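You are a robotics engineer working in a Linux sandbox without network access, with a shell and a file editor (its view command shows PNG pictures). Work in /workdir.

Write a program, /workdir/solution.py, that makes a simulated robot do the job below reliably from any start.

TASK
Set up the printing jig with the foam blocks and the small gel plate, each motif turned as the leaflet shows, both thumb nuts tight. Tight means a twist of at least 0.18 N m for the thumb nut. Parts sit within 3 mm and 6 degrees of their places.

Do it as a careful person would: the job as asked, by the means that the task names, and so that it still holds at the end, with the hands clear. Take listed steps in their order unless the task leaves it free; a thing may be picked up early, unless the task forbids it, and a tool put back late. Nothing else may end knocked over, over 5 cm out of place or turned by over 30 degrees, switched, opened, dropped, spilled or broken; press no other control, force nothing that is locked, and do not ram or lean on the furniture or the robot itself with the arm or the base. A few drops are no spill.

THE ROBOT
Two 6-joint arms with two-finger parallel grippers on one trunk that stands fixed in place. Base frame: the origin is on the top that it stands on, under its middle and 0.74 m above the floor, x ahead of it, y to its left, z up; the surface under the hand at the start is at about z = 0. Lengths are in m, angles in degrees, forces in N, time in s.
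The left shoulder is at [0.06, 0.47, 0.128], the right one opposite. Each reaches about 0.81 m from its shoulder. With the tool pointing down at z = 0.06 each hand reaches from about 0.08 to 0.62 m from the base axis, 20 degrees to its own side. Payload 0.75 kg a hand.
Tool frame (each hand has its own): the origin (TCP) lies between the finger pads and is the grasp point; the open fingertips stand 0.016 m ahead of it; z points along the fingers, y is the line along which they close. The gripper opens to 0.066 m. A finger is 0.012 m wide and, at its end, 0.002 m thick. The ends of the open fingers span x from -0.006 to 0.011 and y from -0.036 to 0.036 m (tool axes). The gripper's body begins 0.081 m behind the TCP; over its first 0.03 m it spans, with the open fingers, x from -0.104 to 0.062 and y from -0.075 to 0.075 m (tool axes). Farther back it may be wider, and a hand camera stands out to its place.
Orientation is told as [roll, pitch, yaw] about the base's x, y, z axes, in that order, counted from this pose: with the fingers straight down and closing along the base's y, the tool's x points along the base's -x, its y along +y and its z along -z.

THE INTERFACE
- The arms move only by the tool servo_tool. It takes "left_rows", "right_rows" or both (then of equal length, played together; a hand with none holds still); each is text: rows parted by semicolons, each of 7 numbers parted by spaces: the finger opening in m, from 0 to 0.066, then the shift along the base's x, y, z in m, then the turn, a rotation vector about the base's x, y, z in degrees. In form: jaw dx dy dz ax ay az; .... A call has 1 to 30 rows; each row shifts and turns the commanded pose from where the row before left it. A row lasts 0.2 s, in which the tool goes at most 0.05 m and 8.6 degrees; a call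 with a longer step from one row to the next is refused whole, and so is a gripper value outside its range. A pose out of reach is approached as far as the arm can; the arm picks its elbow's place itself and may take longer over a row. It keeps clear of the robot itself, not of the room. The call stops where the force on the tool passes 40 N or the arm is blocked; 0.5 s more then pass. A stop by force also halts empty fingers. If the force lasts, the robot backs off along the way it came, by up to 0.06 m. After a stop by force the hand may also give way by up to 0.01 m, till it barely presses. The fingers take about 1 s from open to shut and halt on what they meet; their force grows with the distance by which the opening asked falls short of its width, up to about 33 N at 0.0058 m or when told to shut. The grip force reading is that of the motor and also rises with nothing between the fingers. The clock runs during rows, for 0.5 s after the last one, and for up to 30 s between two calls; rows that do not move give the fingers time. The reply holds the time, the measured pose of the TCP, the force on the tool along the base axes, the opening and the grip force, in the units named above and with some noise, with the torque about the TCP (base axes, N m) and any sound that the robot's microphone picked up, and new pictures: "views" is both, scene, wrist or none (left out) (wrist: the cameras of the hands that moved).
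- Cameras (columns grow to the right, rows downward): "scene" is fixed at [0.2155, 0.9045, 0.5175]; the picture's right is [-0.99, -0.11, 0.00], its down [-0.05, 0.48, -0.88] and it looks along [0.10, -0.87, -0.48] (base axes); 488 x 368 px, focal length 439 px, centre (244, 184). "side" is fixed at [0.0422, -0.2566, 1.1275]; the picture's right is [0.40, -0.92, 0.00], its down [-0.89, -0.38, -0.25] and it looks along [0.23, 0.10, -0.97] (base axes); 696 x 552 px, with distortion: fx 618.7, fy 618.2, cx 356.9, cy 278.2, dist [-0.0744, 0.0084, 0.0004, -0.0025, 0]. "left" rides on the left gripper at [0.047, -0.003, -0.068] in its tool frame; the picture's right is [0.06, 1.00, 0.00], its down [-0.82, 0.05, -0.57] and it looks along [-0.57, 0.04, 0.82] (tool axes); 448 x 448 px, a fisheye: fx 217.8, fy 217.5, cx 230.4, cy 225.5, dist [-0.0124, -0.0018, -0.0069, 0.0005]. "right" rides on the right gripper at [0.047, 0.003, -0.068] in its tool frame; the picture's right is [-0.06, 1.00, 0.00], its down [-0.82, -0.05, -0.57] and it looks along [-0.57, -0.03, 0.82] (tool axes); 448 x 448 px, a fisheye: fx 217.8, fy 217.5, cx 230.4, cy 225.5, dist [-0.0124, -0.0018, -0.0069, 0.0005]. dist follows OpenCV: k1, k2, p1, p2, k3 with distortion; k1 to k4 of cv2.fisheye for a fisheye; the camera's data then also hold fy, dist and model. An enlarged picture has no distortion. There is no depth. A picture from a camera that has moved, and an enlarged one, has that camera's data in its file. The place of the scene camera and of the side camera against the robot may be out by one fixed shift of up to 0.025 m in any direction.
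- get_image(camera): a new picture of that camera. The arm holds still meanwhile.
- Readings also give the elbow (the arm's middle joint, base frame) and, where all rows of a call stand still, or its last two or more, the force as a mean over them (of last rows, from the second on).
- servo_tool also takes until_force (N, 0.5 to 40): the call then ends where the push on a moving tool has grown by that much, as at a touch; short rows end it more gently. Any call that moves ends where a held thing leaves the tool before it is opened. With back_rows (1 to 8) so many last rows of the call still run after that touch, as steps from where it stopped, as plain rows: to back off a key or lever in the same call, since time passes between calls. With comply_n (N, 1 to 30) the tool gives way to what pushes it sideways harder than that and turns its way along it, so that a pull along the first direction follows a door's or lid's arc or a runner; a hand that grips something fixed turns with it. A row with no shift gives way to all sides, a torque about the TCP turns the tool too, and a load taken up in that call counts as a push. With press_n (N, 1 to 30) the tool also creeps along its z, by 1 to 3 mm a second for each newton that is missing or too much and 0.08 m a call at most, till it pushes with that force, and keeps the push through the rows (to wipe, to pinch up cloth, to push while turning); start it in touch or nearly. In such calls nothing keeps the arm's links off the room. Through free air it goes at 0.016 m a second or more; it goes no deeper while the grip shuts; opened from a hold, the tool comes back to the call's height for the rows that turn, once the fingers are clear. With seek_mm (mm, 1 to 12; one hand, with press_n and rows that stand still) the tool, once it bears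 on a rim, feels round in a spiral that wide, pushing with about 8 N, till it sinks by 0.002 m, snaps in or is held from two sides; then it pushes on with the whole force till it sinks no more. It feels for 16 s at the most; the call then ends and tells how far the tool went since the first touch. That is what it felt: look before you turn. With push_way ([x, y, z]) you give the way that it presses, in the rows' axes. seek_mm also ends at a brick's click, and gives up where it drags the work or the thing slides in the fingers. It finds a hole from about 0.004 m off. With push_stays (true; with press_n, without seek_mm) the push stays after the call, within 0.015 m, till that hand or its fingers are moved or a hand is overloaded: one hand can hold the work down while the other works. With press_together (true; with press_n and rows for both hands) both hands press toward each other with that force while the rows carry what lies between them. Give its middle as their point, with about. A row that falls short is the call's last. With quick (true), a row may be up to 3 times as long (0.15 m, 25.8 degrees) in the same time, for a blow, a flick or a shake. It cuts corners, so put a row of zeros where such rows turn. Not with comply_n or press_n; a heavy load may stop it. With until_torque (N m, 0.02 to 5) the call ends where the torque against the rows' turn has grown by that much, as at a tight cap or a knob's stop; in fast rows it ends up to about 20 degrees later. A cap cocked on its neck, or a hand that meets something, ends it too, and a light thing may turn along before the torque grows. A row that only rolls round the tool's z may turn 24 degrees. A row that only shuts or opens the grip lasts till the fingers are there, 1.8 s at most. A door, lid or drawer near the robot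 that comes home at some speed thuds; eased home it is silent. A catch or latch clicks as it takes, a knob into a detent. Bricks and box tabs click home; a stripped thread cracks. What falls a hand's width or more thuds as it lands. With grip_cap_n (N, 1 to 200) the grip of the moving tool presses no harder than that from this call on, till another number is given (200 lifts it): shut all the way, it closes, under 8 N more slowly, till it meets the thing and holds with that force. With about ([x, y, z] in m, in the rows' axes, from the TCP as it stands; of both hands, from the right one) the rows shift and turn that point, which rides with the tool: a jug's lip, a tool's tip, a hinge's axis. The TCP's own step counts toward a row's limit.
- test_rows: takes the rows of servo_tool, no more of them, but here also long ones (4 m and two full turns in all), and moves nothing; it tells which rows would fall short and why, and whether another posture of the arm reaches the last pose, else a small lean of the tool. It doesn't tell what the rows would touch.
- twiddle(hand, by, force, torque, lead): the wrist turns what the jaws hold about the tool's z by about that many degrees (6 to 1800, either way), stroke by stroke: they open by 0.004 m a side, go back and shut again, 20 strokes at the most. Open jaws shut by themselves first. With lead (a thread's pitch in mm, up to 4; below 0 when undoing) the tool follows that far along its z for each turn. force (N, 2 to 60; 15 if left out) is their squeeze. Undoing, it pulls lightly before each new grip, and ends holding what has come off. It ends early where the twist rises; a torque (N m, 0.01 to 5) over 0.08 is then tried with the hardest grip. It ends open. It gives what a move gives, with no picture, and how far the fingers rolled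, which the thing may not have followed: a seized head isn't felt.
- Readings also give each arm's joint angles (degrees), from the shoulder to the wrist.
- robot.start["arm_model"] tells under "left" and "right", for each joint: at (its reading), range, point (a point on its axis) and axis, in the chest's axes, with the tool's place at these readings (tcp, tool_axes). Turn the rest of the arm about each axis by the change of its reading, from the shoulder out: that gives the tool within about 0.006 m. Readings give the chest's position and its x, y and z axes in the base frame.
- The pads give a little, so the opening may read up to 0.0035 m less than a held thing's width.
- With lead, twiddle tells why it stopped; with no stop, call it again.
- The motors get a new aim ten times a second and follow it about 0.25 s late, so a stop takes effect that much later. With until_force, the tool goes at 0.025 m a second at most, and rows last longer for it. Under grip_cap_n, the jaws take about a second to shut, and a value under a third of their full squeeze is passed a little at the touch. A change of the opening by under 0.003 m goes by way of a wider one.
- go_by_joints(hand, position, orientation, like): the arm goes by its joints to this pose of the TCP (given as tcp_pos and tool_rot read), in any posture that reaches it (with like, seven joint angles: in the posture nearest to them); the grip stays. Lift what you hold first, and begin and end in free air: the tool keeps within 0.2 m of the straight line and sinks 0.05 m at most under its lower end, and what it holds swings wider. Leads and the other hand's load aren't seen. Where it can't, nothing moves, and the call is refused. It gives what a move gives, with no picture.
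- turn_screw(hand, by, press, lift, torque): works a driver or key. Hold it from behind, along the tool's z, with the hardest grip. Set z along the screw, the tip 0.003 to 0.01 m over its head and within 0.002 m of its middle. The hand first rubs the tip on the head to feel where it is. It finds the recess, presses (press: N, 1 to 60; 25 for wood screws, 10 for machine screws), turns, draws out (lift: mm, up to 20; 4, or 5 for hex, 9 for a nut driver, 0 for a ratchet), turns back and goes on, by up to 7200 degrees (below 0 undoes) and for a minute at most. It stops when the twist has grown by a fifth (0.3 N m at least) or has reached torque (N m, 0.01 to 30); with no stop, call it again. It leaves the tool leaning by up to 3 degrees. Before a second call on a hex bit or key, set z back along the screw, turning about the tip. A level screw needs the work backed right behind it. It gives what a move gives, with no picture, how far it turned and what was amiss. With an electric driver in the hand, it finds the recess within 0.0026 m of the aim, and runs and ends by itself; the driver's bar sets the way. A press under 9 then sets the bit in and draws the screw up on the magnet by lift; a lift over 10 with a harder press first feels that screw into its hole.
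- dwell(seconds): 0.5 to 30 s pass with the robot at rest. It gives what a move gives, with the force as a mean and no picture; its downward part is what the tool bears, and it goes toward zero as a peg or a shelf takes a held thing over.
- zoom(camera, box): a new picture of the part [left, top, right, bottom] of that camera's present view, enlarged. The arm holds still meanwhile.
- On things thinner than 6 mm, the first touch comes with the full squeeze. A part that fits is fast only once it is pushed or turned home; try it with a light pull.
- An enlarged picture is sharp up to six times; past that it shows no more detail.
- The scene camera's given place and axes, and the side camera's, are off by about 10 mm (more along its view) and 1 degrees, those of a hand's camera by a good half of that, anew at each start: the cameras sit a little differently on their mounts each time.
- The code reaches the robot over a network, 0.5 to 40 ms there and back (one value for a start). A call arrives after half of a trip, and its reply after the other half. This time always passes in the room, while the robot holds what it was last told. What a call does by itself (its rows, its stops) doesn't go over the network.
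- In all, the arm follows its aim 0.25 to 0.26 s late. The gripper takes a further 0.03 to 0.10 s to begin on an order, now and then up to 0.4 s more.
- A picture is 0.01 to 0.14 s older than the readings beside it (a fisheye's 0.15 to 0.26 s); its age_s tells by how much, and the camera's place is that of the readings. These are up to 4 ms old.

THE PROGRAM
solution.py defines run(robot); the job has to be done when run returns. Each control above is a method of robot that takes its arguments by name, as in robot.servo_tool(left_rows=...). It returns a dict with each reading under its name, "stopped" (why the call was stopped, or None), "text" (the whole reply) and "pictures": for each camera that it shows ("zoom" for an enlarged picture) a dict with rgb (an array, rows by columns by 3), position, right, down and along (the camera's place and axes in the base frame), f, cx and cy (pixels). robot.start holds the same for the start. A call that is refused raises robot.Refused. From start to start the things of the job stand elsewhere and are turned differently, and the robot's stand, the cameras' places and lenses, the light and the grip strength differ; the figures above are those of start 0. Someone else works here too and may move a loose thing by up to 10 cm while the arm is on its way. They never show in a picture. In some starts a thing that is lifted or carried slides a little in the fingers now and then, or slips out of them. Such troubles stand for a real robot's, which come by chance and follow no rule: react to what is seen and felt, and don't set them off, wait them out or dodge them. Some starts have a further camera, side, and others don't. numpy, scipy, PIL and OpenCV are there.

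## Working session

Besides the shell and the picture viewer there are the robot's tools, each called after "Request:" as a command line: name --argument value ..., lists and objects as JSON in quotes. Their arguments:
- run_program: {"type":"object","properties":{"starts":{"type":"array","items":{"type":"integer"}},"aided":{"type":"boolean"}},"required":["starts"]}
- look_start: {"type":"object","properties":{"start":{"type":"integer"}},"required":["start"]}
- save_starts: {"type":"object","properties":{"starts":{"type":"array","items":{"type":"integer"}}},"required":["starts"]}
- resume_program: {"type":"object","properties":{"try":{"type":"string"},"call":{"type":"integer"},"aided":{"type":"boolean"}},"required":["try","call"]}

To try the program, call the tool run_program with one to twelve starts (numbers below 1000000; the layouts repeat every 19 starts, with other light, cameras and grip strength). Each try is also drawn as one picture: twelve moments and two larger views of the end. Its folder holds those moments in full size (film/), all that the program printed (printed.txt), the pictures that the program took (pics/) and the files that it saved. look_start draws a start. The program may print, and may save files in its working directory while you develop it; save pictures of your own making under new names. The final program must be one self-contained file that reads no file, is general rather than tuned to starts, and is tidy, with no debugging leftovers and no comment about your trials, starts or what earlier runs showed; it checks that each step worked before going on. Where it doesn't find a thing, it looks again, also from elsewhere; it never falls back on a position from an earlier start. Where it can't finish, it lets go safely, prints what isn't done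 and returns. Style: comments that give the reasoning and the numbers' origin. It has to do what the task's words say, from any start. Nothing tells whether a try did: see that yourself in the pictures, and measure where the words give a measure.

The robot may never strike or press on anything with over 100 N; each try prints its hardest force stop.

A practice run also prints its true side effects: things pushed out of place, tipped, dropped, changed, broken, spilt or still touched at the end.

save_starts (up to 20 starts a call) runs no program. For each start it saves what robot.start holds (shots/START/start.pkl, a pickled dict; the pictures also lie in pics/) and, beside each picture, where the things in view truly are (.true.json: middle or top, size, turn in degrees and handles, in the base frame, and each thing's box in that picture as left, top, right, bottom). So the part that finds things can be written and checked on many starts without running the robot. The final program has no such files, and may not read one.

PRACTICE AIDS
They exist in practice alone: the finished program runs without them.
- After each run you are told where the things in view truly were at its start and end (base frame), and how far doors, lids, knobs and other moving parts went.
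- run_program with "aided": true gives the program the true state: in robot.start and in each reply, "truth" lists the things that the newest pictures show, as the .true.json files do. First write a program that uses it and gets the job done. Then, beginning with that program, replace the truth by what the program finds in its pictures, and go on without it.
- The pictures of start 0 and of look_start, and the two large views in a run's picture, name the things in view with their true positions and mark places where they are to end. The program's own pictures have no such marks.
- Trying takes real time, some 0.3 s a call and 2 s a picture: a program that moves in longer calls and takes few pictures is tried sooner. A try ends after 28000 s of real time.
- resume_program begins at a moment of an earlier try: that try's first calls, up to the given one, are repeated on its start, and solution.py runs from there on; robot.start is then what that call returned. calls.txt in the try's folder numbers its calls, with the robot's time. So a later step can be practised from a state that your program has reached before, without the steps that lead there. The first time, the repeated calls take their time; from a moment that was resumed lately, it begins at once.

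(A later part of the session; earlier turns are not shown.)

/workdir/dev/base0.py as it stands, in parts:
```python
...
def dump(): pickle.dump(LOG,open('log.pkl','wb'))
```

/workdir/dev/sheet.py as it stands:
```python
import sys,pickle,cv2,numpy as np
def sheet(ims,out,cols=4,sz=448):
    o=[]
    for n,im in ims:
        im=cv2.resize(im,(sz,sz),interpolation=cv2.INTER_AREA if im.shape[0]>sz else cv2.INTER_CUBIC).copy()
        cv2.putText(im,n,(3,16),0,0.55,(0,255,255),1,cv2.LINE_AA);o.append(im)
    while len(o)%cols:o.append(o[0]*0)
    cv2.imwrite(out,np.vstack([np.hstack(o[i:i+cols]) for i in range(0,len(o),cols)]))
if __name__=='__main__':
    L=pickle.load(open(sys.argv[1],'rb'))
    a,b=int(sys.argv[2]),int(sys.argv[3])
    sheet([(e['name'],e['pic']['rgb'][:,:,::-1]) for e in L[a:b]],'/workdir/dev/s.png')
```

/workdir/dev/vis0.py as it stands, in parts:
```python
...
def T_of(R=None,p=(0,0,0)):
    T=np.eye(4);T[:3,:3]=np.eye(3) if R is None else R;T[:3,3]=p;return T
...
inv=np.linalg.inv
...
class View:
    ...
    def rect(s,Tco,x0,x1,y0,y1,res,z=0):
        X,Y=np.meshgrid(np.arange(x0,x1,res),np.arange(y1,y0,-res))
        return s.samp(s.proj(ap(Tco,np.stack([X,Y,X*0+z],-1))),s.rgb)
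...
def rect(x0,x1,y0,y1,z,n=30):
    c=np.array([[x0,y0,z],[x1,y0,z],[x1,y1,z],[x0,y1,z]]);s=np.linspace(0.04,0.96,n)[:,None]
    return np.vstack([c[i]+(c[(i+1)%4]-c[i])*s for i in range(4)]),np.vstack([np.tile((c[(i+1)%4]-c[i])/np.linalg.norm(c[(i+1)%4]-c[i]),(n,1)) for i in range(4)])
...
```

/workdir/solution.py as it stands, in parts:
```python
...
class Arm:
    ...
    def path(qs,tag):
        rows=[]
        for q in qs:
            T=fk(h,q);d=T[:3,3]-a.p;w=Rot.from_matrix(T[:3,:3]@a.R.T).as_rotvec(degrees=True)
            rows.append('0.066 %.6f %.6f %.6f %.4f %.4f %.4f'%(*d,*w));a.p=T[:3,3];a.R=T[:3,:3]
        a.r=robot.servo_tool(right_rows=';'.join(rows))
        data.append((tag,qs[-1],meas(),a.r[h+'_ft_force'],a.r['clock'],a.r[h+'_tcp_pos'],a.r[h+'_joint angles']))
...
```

View /workdir/dev/s.png

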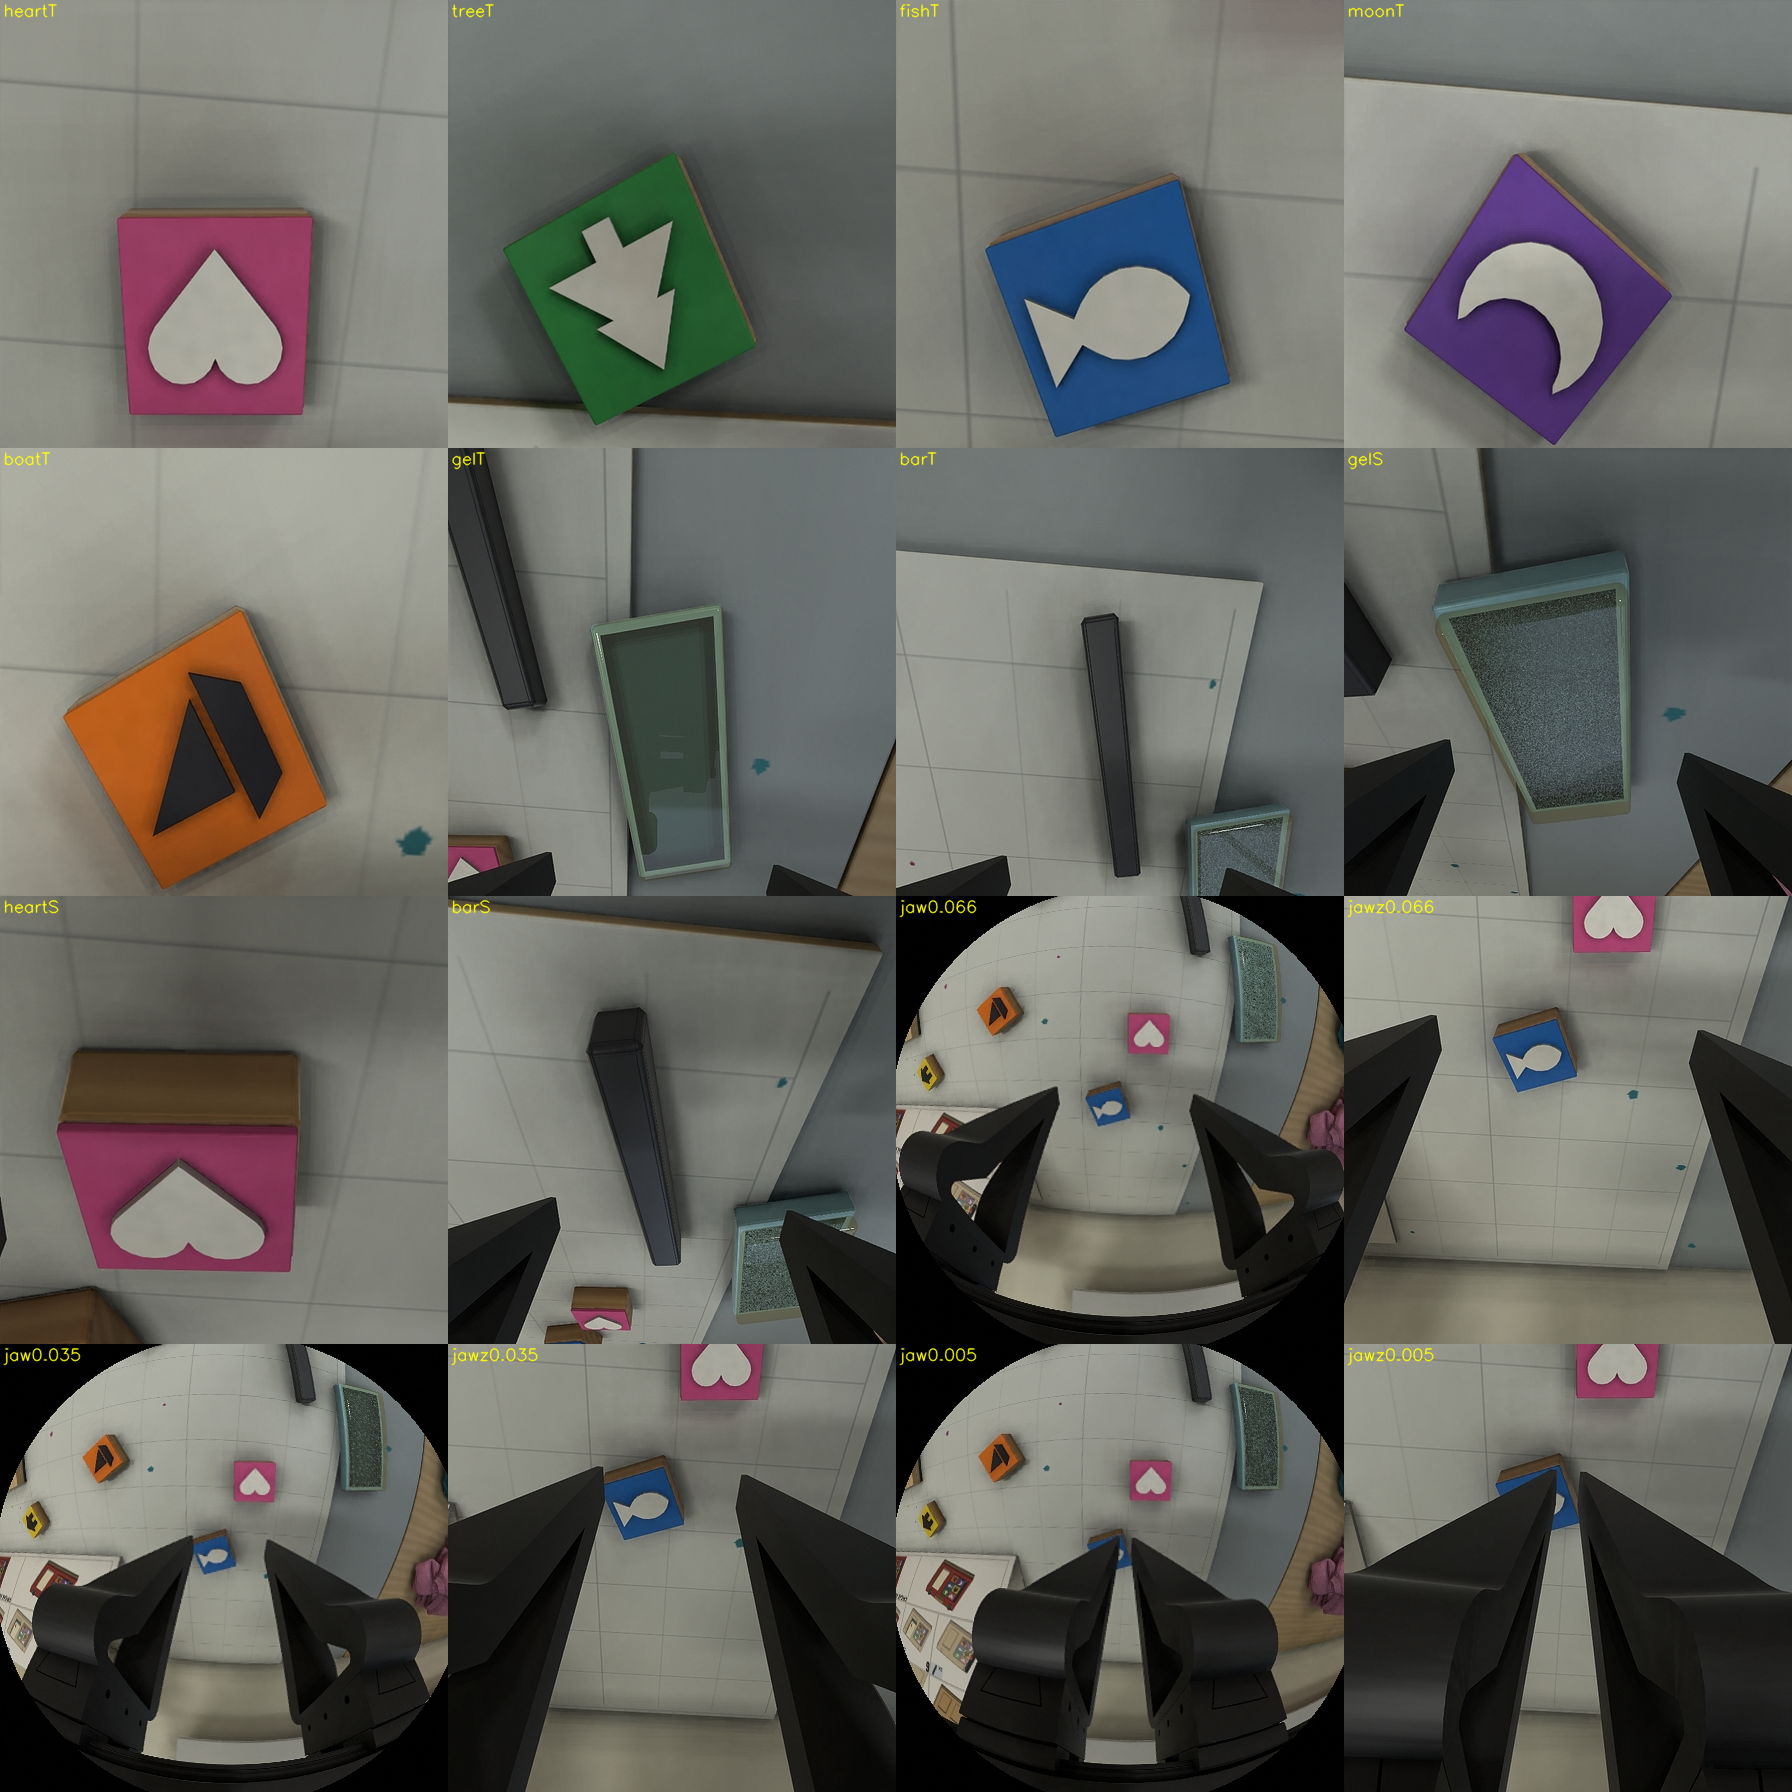

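```bash
cd /workdir; cat solution.py | tail -60; python3 -c "
import pickle,numpy as np
np.set_printoptions(suppress=True,precision=3,linewidth=200)
for s in range(19):
    S=pickle.load(open(f'shots/{s}/start.pkl','rb'))
    m=S['arm_model']
    if s==0: print(list(S.keys())); print(str(m['left'])[:900])
    print(s,S['left_tcp_pos'],S['right_tcp_pos'],list(S['pictures']),S['chest position'])
"
```

```text
LOG=[]
def snap(a,name,box=None,cam=None):
    cam=cam or a.h
    r=a.robot.get_image(camera=cam) if box is None else a.robot.zoom(camera=cam,box=box)
    p=r['pictures'][cam if box is None else 'zoom']
    LOG.append(dict(name=name,pic=p,read={k:v for k,v in a.r.items() if k!='pictures'},truth=r.get('truth'),cam=cam))
    return p
def dump(): pickle.dump(LOG,open('log.pkl','wb'))
SH={'left':np.array([0.06,0.47,0.128]),'right':np.array([0.06,-0.47,0.128])}
SG={'left':np.array([-1,1,1,-1,1,-1]),'right':np.ones(6)}
LO=np.radians([-175,-104,2,-175,-105,-175]);HI=np.radians([175,70,178,175,126,175])
def rz(a):c,s=np.cos(a),np.sin(a);return np.array([[c,-s,0],[s,c,0],[0,0,1]])
def ry(a):c,s=np.cos(a),np.sin(a);return np.array([[c,0,s],[0,1,0],[-s,0,c]])
def fk(h,q):
    R=rz(q[0])@ry(q[1]);p=SH[h]+R@[0.0596,0,0.3];R=R@ry(q[2]);p=p+R@[0,0,0.3];R=R@rz(q[3])@ry(q[4])@rz(q[5])
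    T=np.eye(4);T[:3,:3]=R;T[:3,3]=p+0.2*R[:,2];return T
def ik(h,T):
    w=T[:3,3]-0.2*T[:3,2]-SH[h];q0=np.arctan2(w[1],w[0]);r=np.hypot(w[0],w[1]);d=np.linalg.norm(w)
    a=np.hypot(0.0596,0.3);o=np.arctan2(0.0596,0.3);c=(d*d-a*a-0.09)/(0.6*a)
    if abs(c)>1:return None
    e=np.arccos(c);q1=np.arctan2(r,w[2])-np.arctan2(0.3*np.sin(e),a+0.3*c)-o;q2=e+o
    M=(rz(q0)@ry(q1+q2)).T@T[:3,:3]
    return np.array([q0,q1,q2,np.arctan2(M[1,2],M[0,2]),np.arccos(np.clip(M[2,2],-1,1)),np.arctan2(M[2,1],-M[2,0])])
def Tof(R,p):
    T=np.eye(4);T[:3,:3]=R;T[:3,3]=p;return T
def run(robot):
    arms={h:Arm(robot,h) for h in('left','right')}
    h='right';a=arms[h];arms['left'].go([.25,.4,.25],[0,0,0])
    data=[]
    def meas(): return ik(h,Tof(rot_of(a.r[h+'_tool_rot']),a.r[h+'_tcp_pos']))
    def path(qs,tag):
        rows=[]
        for q in qs:
            T=fk(h,q);d=T[:3,3]-a.p;w=Rot.from_matrix(T[:3,:3]@a.R.T).as_rotvec(degrees=True)
            rows.append('0.066 %.6f %.6f %.6f %.4f %.4f %.4f'%(*d,*w));a.p=T[:3,3];a.R=T[:3,:3]
        a.r=robot.servo_tool(right_rows=';'.join(rows))
        data.append((tag,qs[-1],meas(),a.r[h+'_ft_force'],a.r['clock'],a.r[h+'_tcp_pos'],a.r[h+'_joint angles']))
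    a.go([.33,-0.05,.1],[0,0,0],hold=2);q0=ik(h,Tof(a.R,a.p));E=np.eye(6)*np.pi/180
    y=robot.start['left_tcp_pos'][1]
    if abs(y-0.1533)<0.002:
        for i in range(6): path([q0],'zero')
        for k in range(24): path([q0+E[0]*0.04*k]*2,'j0')
        q0=q0+E[0]*0.04*23
        for k in range(6): path([q0+E[1]*0.25*k],'j1')
        for k in range(20): path([q0+E[1]*(1.25+0.04*k)]*2,'j1')
        q0=q0+E[1]*2.0
        for k in range(20): path([q0-E[2]*(0.06*k)]*2,'j2')
    elif abs(y-0.1601)<0.002:
        rs=np.random.RandomState(0);w=np.radians([.33,.9,.35,.25,.3,.4])
        for i in range(12):
            path([q0+w*rs.randn(6)*1.5]*2,'away')
            path([q0+w*s for s in (2,2,-1.8,-1.8,1.5,1.5,-1.3,-1.3,1.1,1.1,-.9,-.9,.7,.7,-.5,-.5,0,0)],'dither')
    else:
        w=np.radians([.33,.9,.35,.25,.3,.4])
        for j in (0,1,2):
            b=meas()-q0;q0=q0+(b-np.radians([0,0,1.1,0,-.5,0]))*0
            path([q0+E[j]*2]*3+[q0-E[j]*2]*3+[q0+w*np.eye(6)[j]*0.0]*2,'reset')
            for amp in (0.2,0.2,0.3,0.3,0.4,0.4,0.5,0.5,0.6,0.6,0.8,0.8,1,1):
                path([q0+E[j]*amp,q0,q0],'p%d_%g'%(j,amp))
    pickle.dump(data,open('data.pkl','wb'))
['stopped', 'text', 'clock', 'left_tcp_pos', 'left_tool_rot', 'left_ft_force', 'left_moment', 'left_grip_width', 'left_gripper_force', 'left_joint angles', 'left_elbow', 'right_tcp_pos', 'right_tool_rot', 'right_ft_force', 'right_moment', 'right_grip_width', 'right_gripper_force', 'right_joint angles', 'right_elbow', 'chest position', 'chest axes', 'pictures', 'arm_model']
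{'at': [56.17, 42.93, 0.0, 25.73, 0.16, 112.8, 55.72], 'range': [[-175.0, 175.0], [-104.0, 70.0], [0.0, 0.0], [2.0, 178.0], [-175.0, 175.0], [-105.0, 126.0], [-175.0, 175.0]], 'point': [[0.06, 0.47, -0.048], [0.06, 0.47, 0.0], [0.06, 0.47, 0.0], [0.198, 0.264, 0.1791], [0.3017, 0.1093, 0.2519], [0.3536, 0.0319, 0.2883], [0.3519, 0.034, 0.1835]], 'axis': [[0.0, 0.0, -1.0], [0.8307, 0.5567, 0.0], [0.0, 0.0, 0.0], [0.8307, 0.5567, 0.0], [-0.5186, 0.7738, -0.3638], [0.8313, 0.5559, -0.0026], [0.0163, -0.0198, 0.9997]], 'slides': [False, False, False, False, False, False, False], 'tcp': [0.3504, 0.0358, 0.0886], 'tool_axes': [[-0.9998, 0.0079, 0.0157], [0.0082, 0.9998, 0.0196], [-0.0155, 0.0198, -0.9997]]}
0 [0.3505, 0.0359, 0.2165] [0.3101, -0.2814, 0.3249] ['scene', 'right', 'left', 'side'] [-0.0, -0.0001, 0.1281]
1 [0.3639, 0.2047, 0.2178] [0.3387, -0.0925, 0.2168] ['scene', 'right', 'left', 'side'] [-0.0, 0.0001, 0.1279]
2 [0.4059, 0.2711, 0.2188] [0.3351, -0.1045, 0.2177] ['scene', 'right', 'left', 'side'] [-0.0, 0.0001, 0.1281]
3 [0.3657, 0.202, 0.2189] [0.2704, -0.099, 0.2714] ['scene', 'right', 'left', 'side'] [0.0, -0.0, 0.1279]
4 [0.3382, 0.0992, 0.2177] [0.3108, -0.1685, 0.284] ['scene', 'right', 'left', 'side'] [-0.0, 0.0001, 0.128]
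5 [0.3151, 0.1601, 0.239] [0.3314, -0.1179, 0.2177] ['scene', 'right', 'left', 'side'] [-0.0001, -0.0, 0.1281]
6 [0.3181, 0.1533, 0.2182] [0.3383, -0.0941, 0.217] ['scene', 'right', 'left', 'side'] [-0.0002, -0.0001, 0.128]
7 [0.3667, 0.2, 0.2187] [0.2807, -0.0611, 0.2692] ['scene', 'right', 'left', 'side'] [0.0001, 0.0002, 0.1281]
8 [0.3472, 0.0592, 0.2167] [0.2812, -0.2146, 0.3097] ['scene', 'right', 'left', 'side'] [-0.0001, 0.0001, 0.1278]
9 [0.3254, 0.1366, 0.2186] [0.3123, -0.1634, 0.2192] ['scene', 'right', 'left', 'side'] [0.0, -0.0, 0.1281]
10 [0.3501, 0.0389, 0.2159] [0.3397, -0.243, 0.2621] ['scene', 'right', 'left', 'side'] [0.0002, -0.0, 0.128]
11 [0.3445, 0.0766, 0.2398] [0.3198, -0.1483, 0.2413] ['scene', 'right', 'left', 'side'] [-0.0001, 0.0001, 0.128]
12 [0.3806, 0.3791, 0.2591] [0.3945, -0.4699, 0.2023] ['scene', 'right', 'left', 'side'] [-0.0001, -0.0002, 0.1282]
13 [0.372, 0.3002, 0.2192] [0.3444, -0.0705, 0.2161] ['scene', 'right', 'left', 'side'] [-0.0001, -0.0001, 0.128]
14 [0.336, 0.1069, 0.2181] [0.3116, -0.1645, 0.2195] ['scene', 'right', 'left', 'side'] [-0.0, 0.0, 0.128]
15 [0.3508, 0.227, 0.2183] [0.3255, -0.1348, 0.2594] ['scene', 'right', 'left', 'side'] [0.0002, 0.0, 0.128]
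16 [0.3253, 0.1376, 0.2445] [0.312, -0.1634, 0.2185] ['scene', 'right', 'left', 'side'] [0.0002, 0.0002, 0.1279]
17 [0.3185, 0.2718, 0.3022] [0.351, -0.0302, 0.2198] ['scene', 'right', 'left', 'side'] [0.0, -0.0, 0.128]
18 [0.3148, 0.1613, 0.2472] [0.3239, -0.1389, 0.2492] ['scene', 'right', 'left', 'side'] [0.0, -0.0002, 0.1279]
```

```bash
cd /workdir; cat > dev/leaf.py <<'E'
import sys; sys.path.insert(0,'/workdir/dev')
from vis0 import *
from sheet import sheet
import json,glob
ims=[]
for s in range(19):
    S=pickle.load(open(f'shots/{s}/start.pkl','rb'))
    tr={}
    for f in glob.glob(f'shots/{s}/pics/*.true.json'):
        for t in json.load(open(f))['things']:
            if 'centre' in t: tr[t['name']]=t
    c=np.array(tr['leaflet']['centre'])
    up=np.array([0.193,0,0.271]);up/=np.linalg.norm(up);x=np.array([0,-1,0.])
    T=T_of(np.array([x,up,np.cross(x,up)]).T,c)
    v=View(S['pictures']['side' if 'side' in S['pictures'] else 'scene'])
    im=v.rect(inv(v.T)@T,-.1,.12,-.19,0.03,0.0008)
    ims.append((str(s),im[:,:,::-1]))
sheet(ims,'dev/s.png',7,220)
E
python3 dev/leaf.py
```

```text
Traceback (most recent call last):
  File "/workdir/dev/leaf.py", line 12, in <module>
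    c=np.array(tr['leaflet']['centre'])
               ~~^^^^^^^^^^^
KeyError: 'leaflet'
```

View /workdir/dev/s.png

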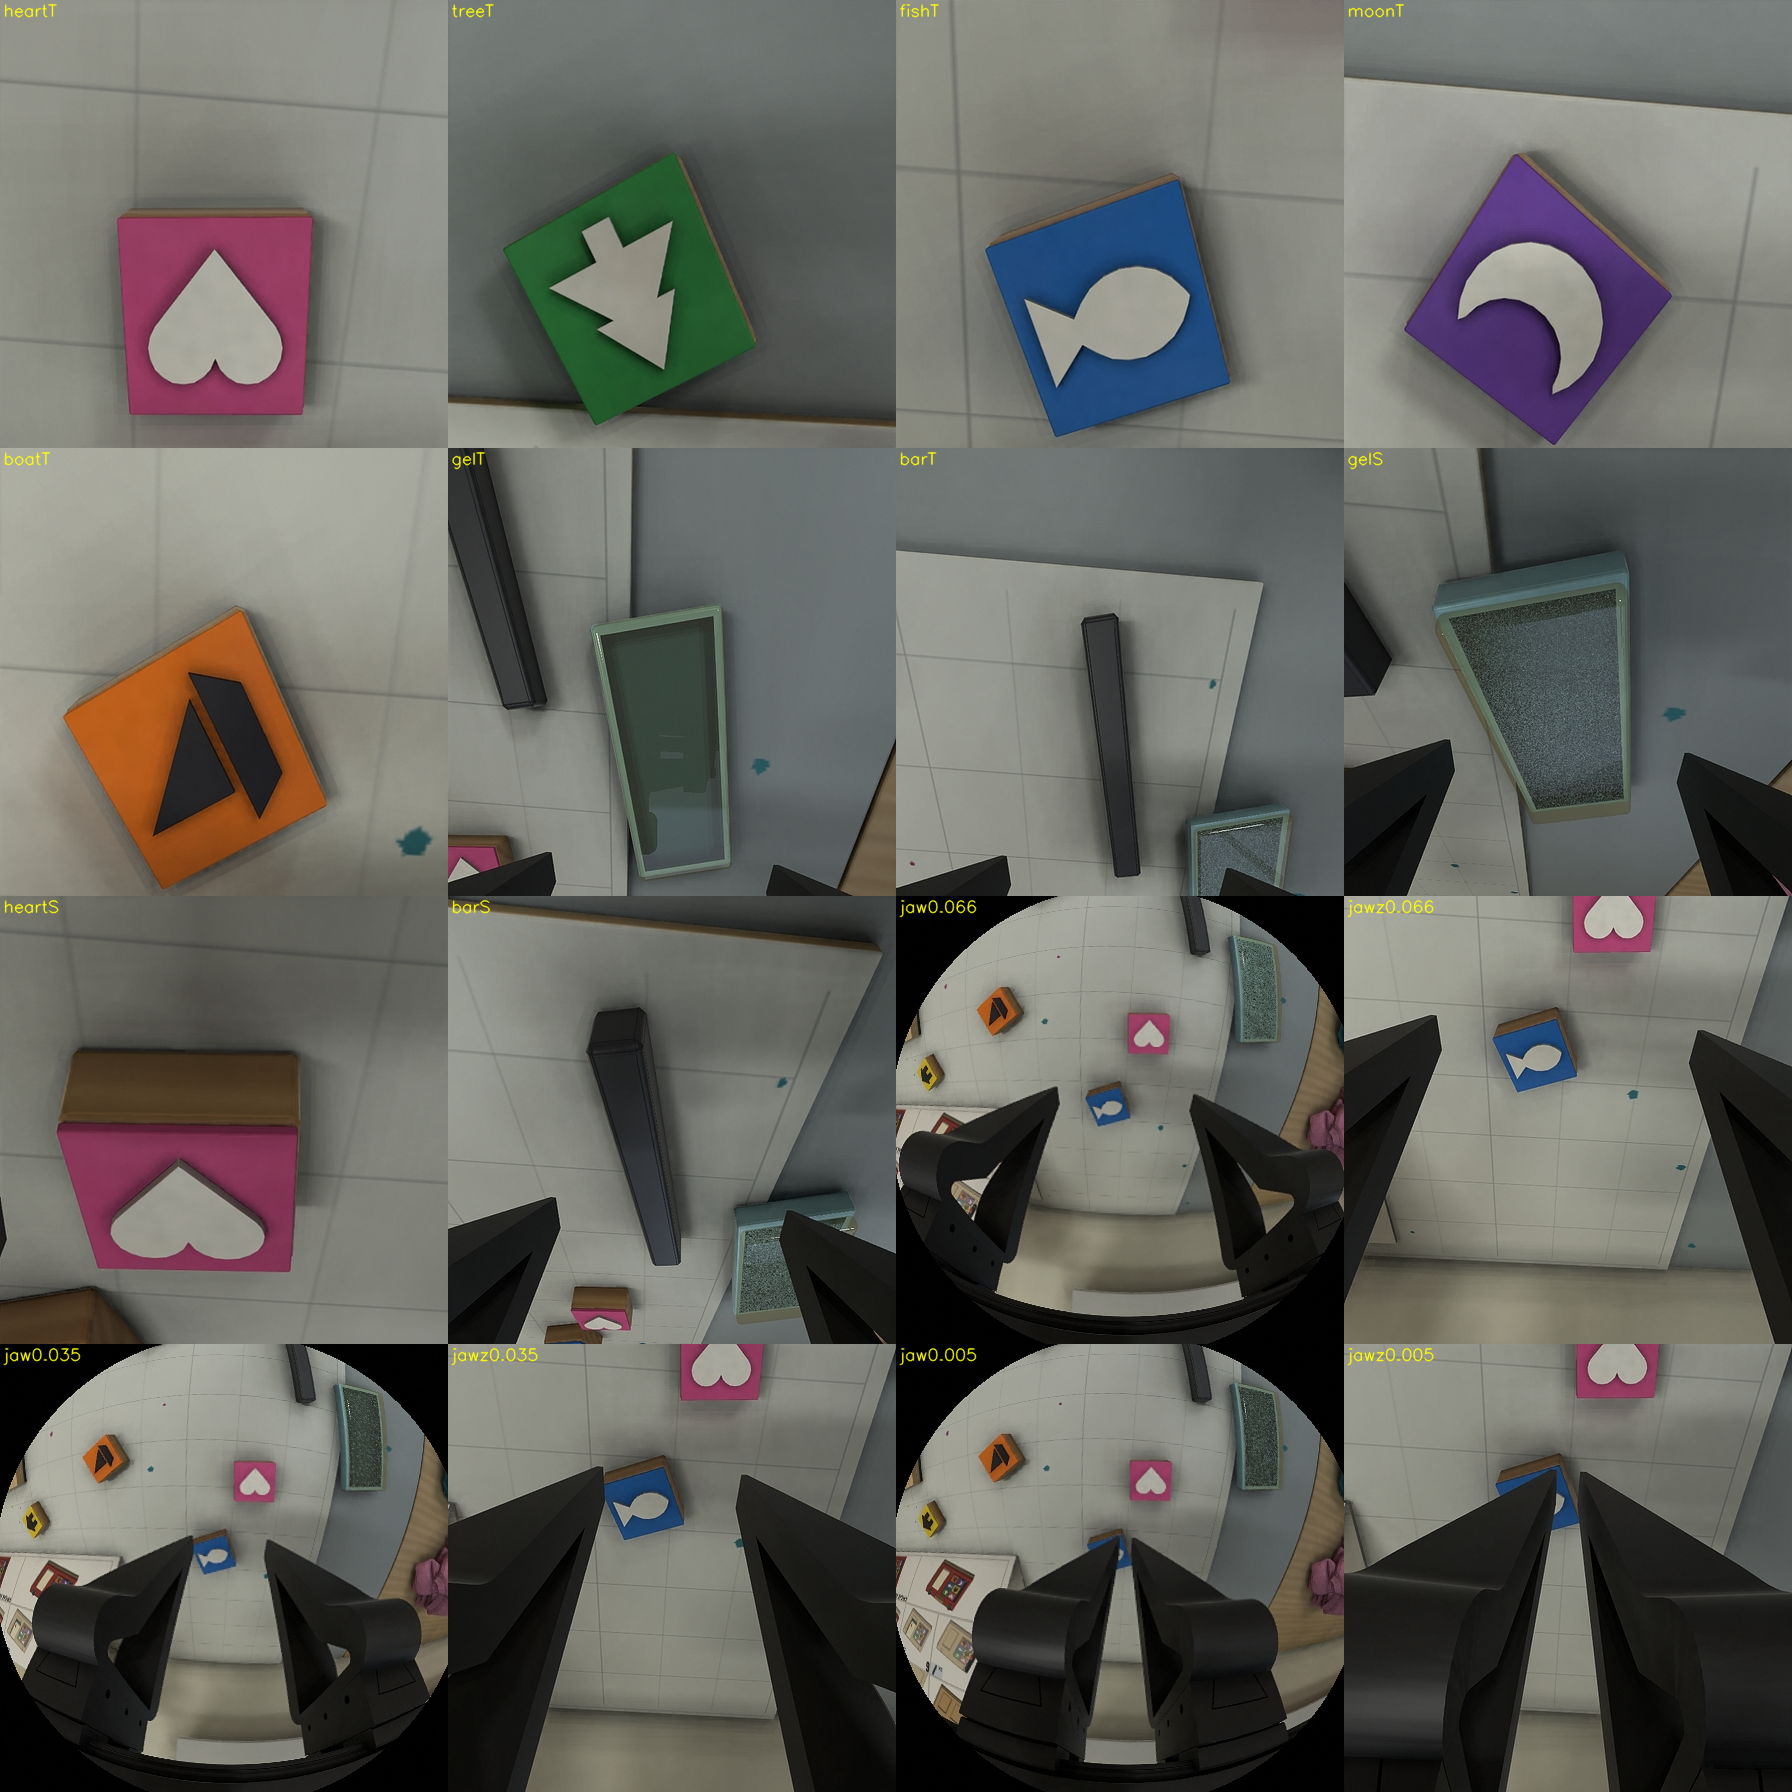

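```bash
cd /workdir; ls shots/3 shots/3/pics; cat > dev/truth.py <<'E'
import json,glob,pickle
ALL={}
for s in range(19):
    tr={}
    for f in sorted(glob.glob(f'shots/{s}/**/*.true.json',recursive=True)):
        for t in json.load(open(f))['things']:
            n=t['name']
            if n=='thumb nut':
                l=tr.setdefault('nuts',[])
                if not any(x['centre']==t['centre'] for x in l): l.append(t)
            else: tr[n]=t
    ALL[s]=tr
pickle.dump(ALL,open('dev/truth.pkl','wb'))
for s,tr in ALL.items():
    b=tr.get('white work board',{}); l=tr.get('leaflet',{})
    print(s,len(tr),b.get('centre',b.get('top')),l.get('centre'),l.get('yaw'),tr['printing jig']['centre'],tr['printing jig']['yaw'],len(tr.get('nuts',[])))
print(list(ALL[0]))
E
python3 dev/truth.py
```

```text
shots/3:
pics
start.pkl

shots/3/pics:
000_left.json
000_left.png
000_left.true.json
000_right.json
000_right.png
000_right.true.json
000_scene.json
000_scene.png
000_scene.true.json
000_side.json
000_side.png
000_side.true.json
0 13 [0.473, -0.048, 0.007] [0.622, -0.048, 0.139] -90.0 [0.3, -0.103, 0.025] -177.0 2
1 13 [0.423, 0.002, 0.007] [0.572, 0.002, 0.139] -90.0 [0.314, 0.002, 0.025] -90.0 2
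2 13 [0.473, 0.002, 0.007] [0.622, 0.002, 0.139] -90.0 [0.346, -0.046, 0.025] -175.0 2
3 13 [0.473, -0.048, 0.007] [0.622, -0.048, 0.139] -90.0 [0.379, -0.059, 0.025] -13.0 2
4 13 [0.473, -0.048, 0.007] [0.622, -0.048, 0.139] -90.0 [0.234, -0.045, 0.025] 80.0 2
5 13 [0.473, -0.048, 0.007] [0.622, -0.048, 0.139] -90.0 [0.364, -0.048, 0.025] -90.0 2
6 13 [0.473, -0.048, 0.007] [0.622, -0.048, 0.139] -90.0 [0.364, -0.048, 0.025] -90.0 2
7 13 [0.473, -0.048, 0.007] [0.622, -0.048, 0.139] -90.0 [0.336, -0.048, 0.025] -78.0 2
8 13 [0.473, -0.048, 0.007] [0.622, -0.048, 0.139] -90.0 [0.288, -0.058, 0.025] 98.0 2
9 13 [0.473, -0.048, 0.007] [0.622, -0.048, 0.139] -90.0 [0.211, -0.068, 0.025] -17.0 2
10 13 [0.473, -0.048, 0.007] [0.622, -0.048, 0.139] -90.0 [0.364, -0.048, 0.025] -90.0 2
11 13 [0.473, -0.048, 0.007] [0.622, -0.048, 0.139] -90.0 [0.293, -0.067, 0.025] -1.0 2
12 13 None None None [0.249, 0.011, 0.025] 7.0 2
13 13 [0.423, 0.002, 0.007] [0.572, 0.002, 0.139] -90.0 [0.314, 0.002, 0.025] -90.0 2
14 13 [0.473, 0.002, 0.007] [0.622, 0.002, 0.139] -90.0 [0.388, -0.001, 0.025] -71.0 2
15 13 [0.423, 0.002, 0.007] [0.572, 0.002, 0.139] -90.0 [0.314, 0.002, 0.025] -90.0 2
16 13 [0.473, -0.048, 0.007] [0.622, -0.048, 0.139] -90.0 [0.364, -0.048, 0.025] -90.0 2
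17 13 [0.423, 0.002, 0.007] [0.572, 0.002, 0.139] -90.0 [0.224, 0.01, 0.025] -109.0 2
18 13 [0.473, -0.048, 0.007] [0.622, -0.048, 0.139] -90.0 [0.364, -0.048, 0.025] -90.0 2
['printing jig', 'pink heart block', 'green tree block', 'yellow house block', 'blue fish block', 'purple moon block', 'orange boat block', 'black lock bar', 'small gel plate', 'red paper frame', 'nuts', 'white work board', 'leaflet']
```

```bash
cd /workdir; python3 -c "
import pickle
A=pickle.load(open('dev/truth.pkl','rb'))
for k,t in A[12].items():
    print(k,[(x['centre'],x['yaw'],x['tilt']) for x in t] if k=='nuts' else {a:b for a,b in t.items() if a not in('name','box')})
"; python3 -c "
import cv2,numpy as np
a=cv2.imread('/workdir/shots/12/pics/000_side.png');b=cv2.imread('/workdir/shots/12/pics/000_scene.png')
b=cv2.resize(b,None,fx=552/b.shape[0],fy=552/b.shape[0]);print(a.shape,b.shape);cv2.imwrite('/workdir/dev/s.png',np.hstack([a[:552],b[:552]]))"
```

```text
printing jig {'centre': [0.249, 0.011, 0.025], 'size': [0.22, 0.182, 0.038], 'yaw': 7.0, 'tilt': 0, 'foot_top_z': [0.006, 0.044]}
pink heart block {'centre': [0.341, 0.226, 0.017], 'size': [0.04, 0.04, 0.022], 'yaw': 85.0, 'tilt': 0, 'foot_top_z': [0.006, 0.028]}
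green tree block {'centre': [0.225, 0.37, 0.017], 'size': [0.04, 0.04, 0.022], 'yaw': 75.0, 'tilt': 0, 'foot_top_z': [0.006, 0.028]}
yellow house block {'centre': [0.192, 0.287, 0.017], 'size': [0.04, 0.04, 0.022], 'yaw': -166.0, 'tilt': 0, 'foot_top_z': [0.006, 0.028]}
blue fish block {'centre': [0.159, 0.222, 0.017], 'size': [0.04, 0.04, 0.022], 'yaw': 127.0, 'tilt': 0, 'foot_top_z': [0.006, 0.028]}
purple moon block {'centre': [0.389, 0.482, 0.014], 'size': [0.04, 0.04, 0.022], 'yaw': 6.0, 'tilt': 10, 'foot_top_z': [0.0, 0.028]}
orange boat block {'centre': [0.295, 0.478, 0.015], 'size': [0.04, 0.04, 0.022], 'yaw': 57.0, 'tilt': 9, 'foot_top_z': [0.0, 0.03]}
black lock bar {'centre': [0.357, 0.15, 0.016], 'size': [0.016, 0.118, 0.02], 'yaw': -88.0, 'tilt': 0, 'foot_top_z': [0.006, 0.027]}
small gel plate {'centre': [0.38, 0.335, 0.017], 'size': [0.056, 0.12, 0.022], 'yaw': -78.0, 'tilt': 0, 'foot_top_z': [0.006, 0.028]}
red paper frame {'centre': [0.179, -0.253, 0.019], 'size': [0.22, 0.182, 0.026], 'yaw': -141.0, 'tilt': 0, 'foot_top_z': [0.006, 0.032]}
nuts [([0.474, -0.412, 0.014], -39.0, 0), ([0.454, -0.273, 0.014], 109.0, 0)]
pink t-shirt {'centre': [0.459, 0.752, 0.033], 'corners': [[0.367, 0.768, 0.02], [0.461, 0.654, 0.004], [0.552, 0.778, 0.003], [0.432, 0.826, 0.066]], 'top_z': 0.101}
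folded teal t-shirt {'centre': [0.242, 0.736, 0.03], 'size': [0.18, 0.199, 0.02], 'yaw': -89.0, 'tilt': 0, 'foot_top_z': [0.02, 0.041]}
(552, 696, 3) (552, 732, 3)
```

View /workdir/shots/12/pics/000_side.png

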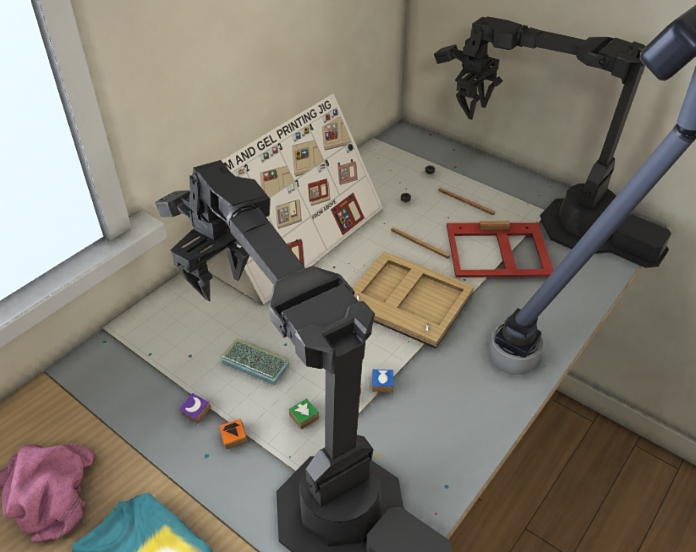

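```bash
cd /workdir; sed -i "s/c=np.array(tr\['leaflet'\]\['centre'\])/c=np.array(tr.get('leaflet',{'centre':[.572,.002,.139]})['centre'])/; s/-.1,.12,-.19,0.03,0.0008/-.03,.19,-.19,0.03,0.0008/" dev/leaf.py; python3 dev/leaf.py && echo ok
```

```text
ok
```

View /workdir/dev/s.png

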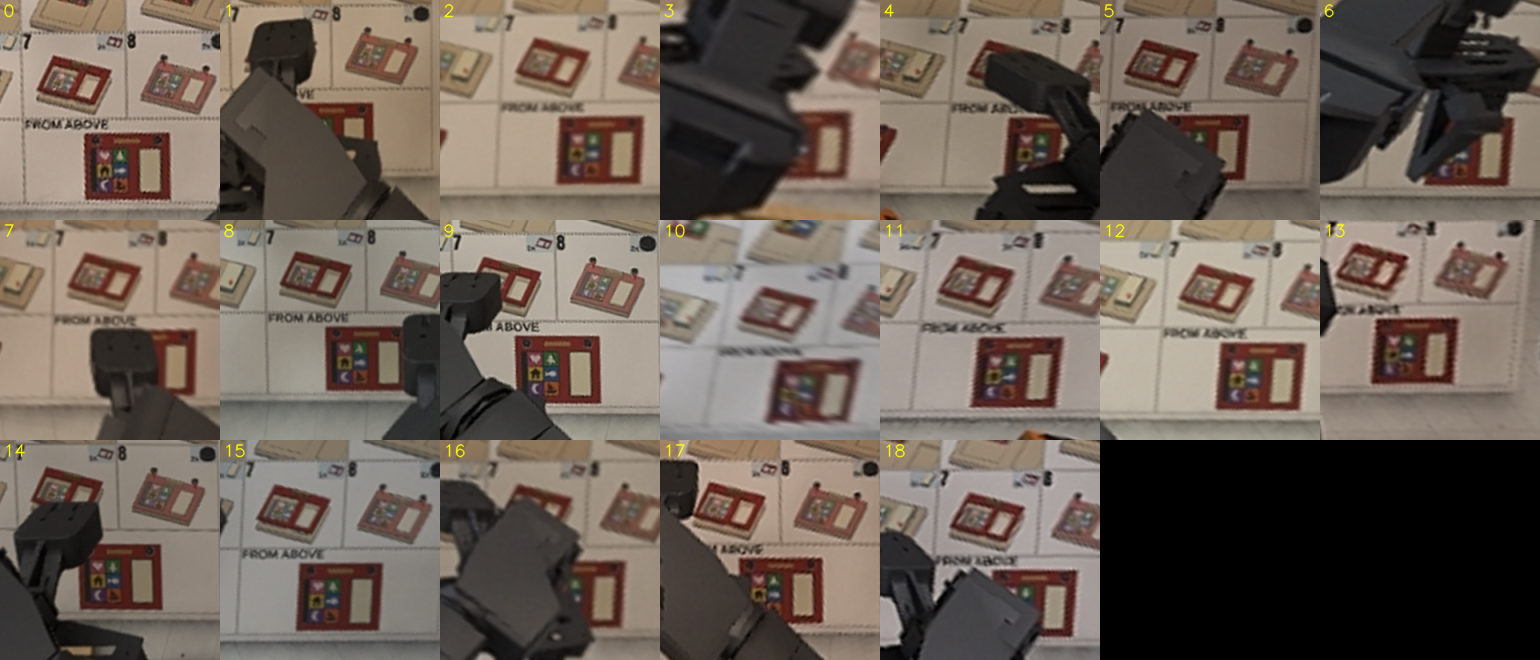

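```bash
cd /workdir; cat > dev/fing1.py <<'E'
import sys; sys.path.insert(0,'/workdir/dev')
from vis0 import *
L={e['name']:e for e in pickle.load(open('runs/006_start0/log.pkl','rb'))}
ims=[]
for n in ('jaw0.05','jaw0.02'):
    e=L[n];print(n,e['cam'],e['read'][e['cam']+'_grip_width'])
    im=(255*(e['pic']['rgb'][170:,:,::-1]/255.)**0.5).astype(np.uint8)
    im=cv2.resize(im,None,fx=3,fy=3,interpolation=cv2.INTER_CUBIC)
    for x in range(0,448,20):
        cv2.line(im,(3*x+1,0),(3*x+1,8),(0,255,255));cv2.putText(im,str(x),(3*x-8,20),0,.4,(0,0,255))
    for y in range(180,448,20):
        cv2.line(im,(0,3*(y-170)+1),(8,3*(y-170)+1),(0,255,255));cv2.putText(im,str(y),(10,3*(y-170)+5),0,.4,(0,0,255))
    ims.append(im[:760])
cv2.imwrite('dev/s.png',np.vstack(ims))
for w in ('0.066','0.05','0.035','0.02','0.005'):
    e=L['jaw'+w];print(w,e['read']['left_grip_width'],[round(L['jawz'+w]['pic'][k],2) for k in('f','cx','cy')])
E
python3 dev/fing1.py
```

```text
jaw0.05 left 0.0501
jaw0.02 left 0.0201
0.066 0.0658 [401.6, 224.9, 186.3]
0.05 0.0501 [401.6, 224.9, 186.3]
0.035 0.0351 [401.6, 224.9, 186.3]
0.02 0.0201 [401.6, 224.9, 186.3]
0.005 0.006 [401.6, 224.9, 186.3]
```

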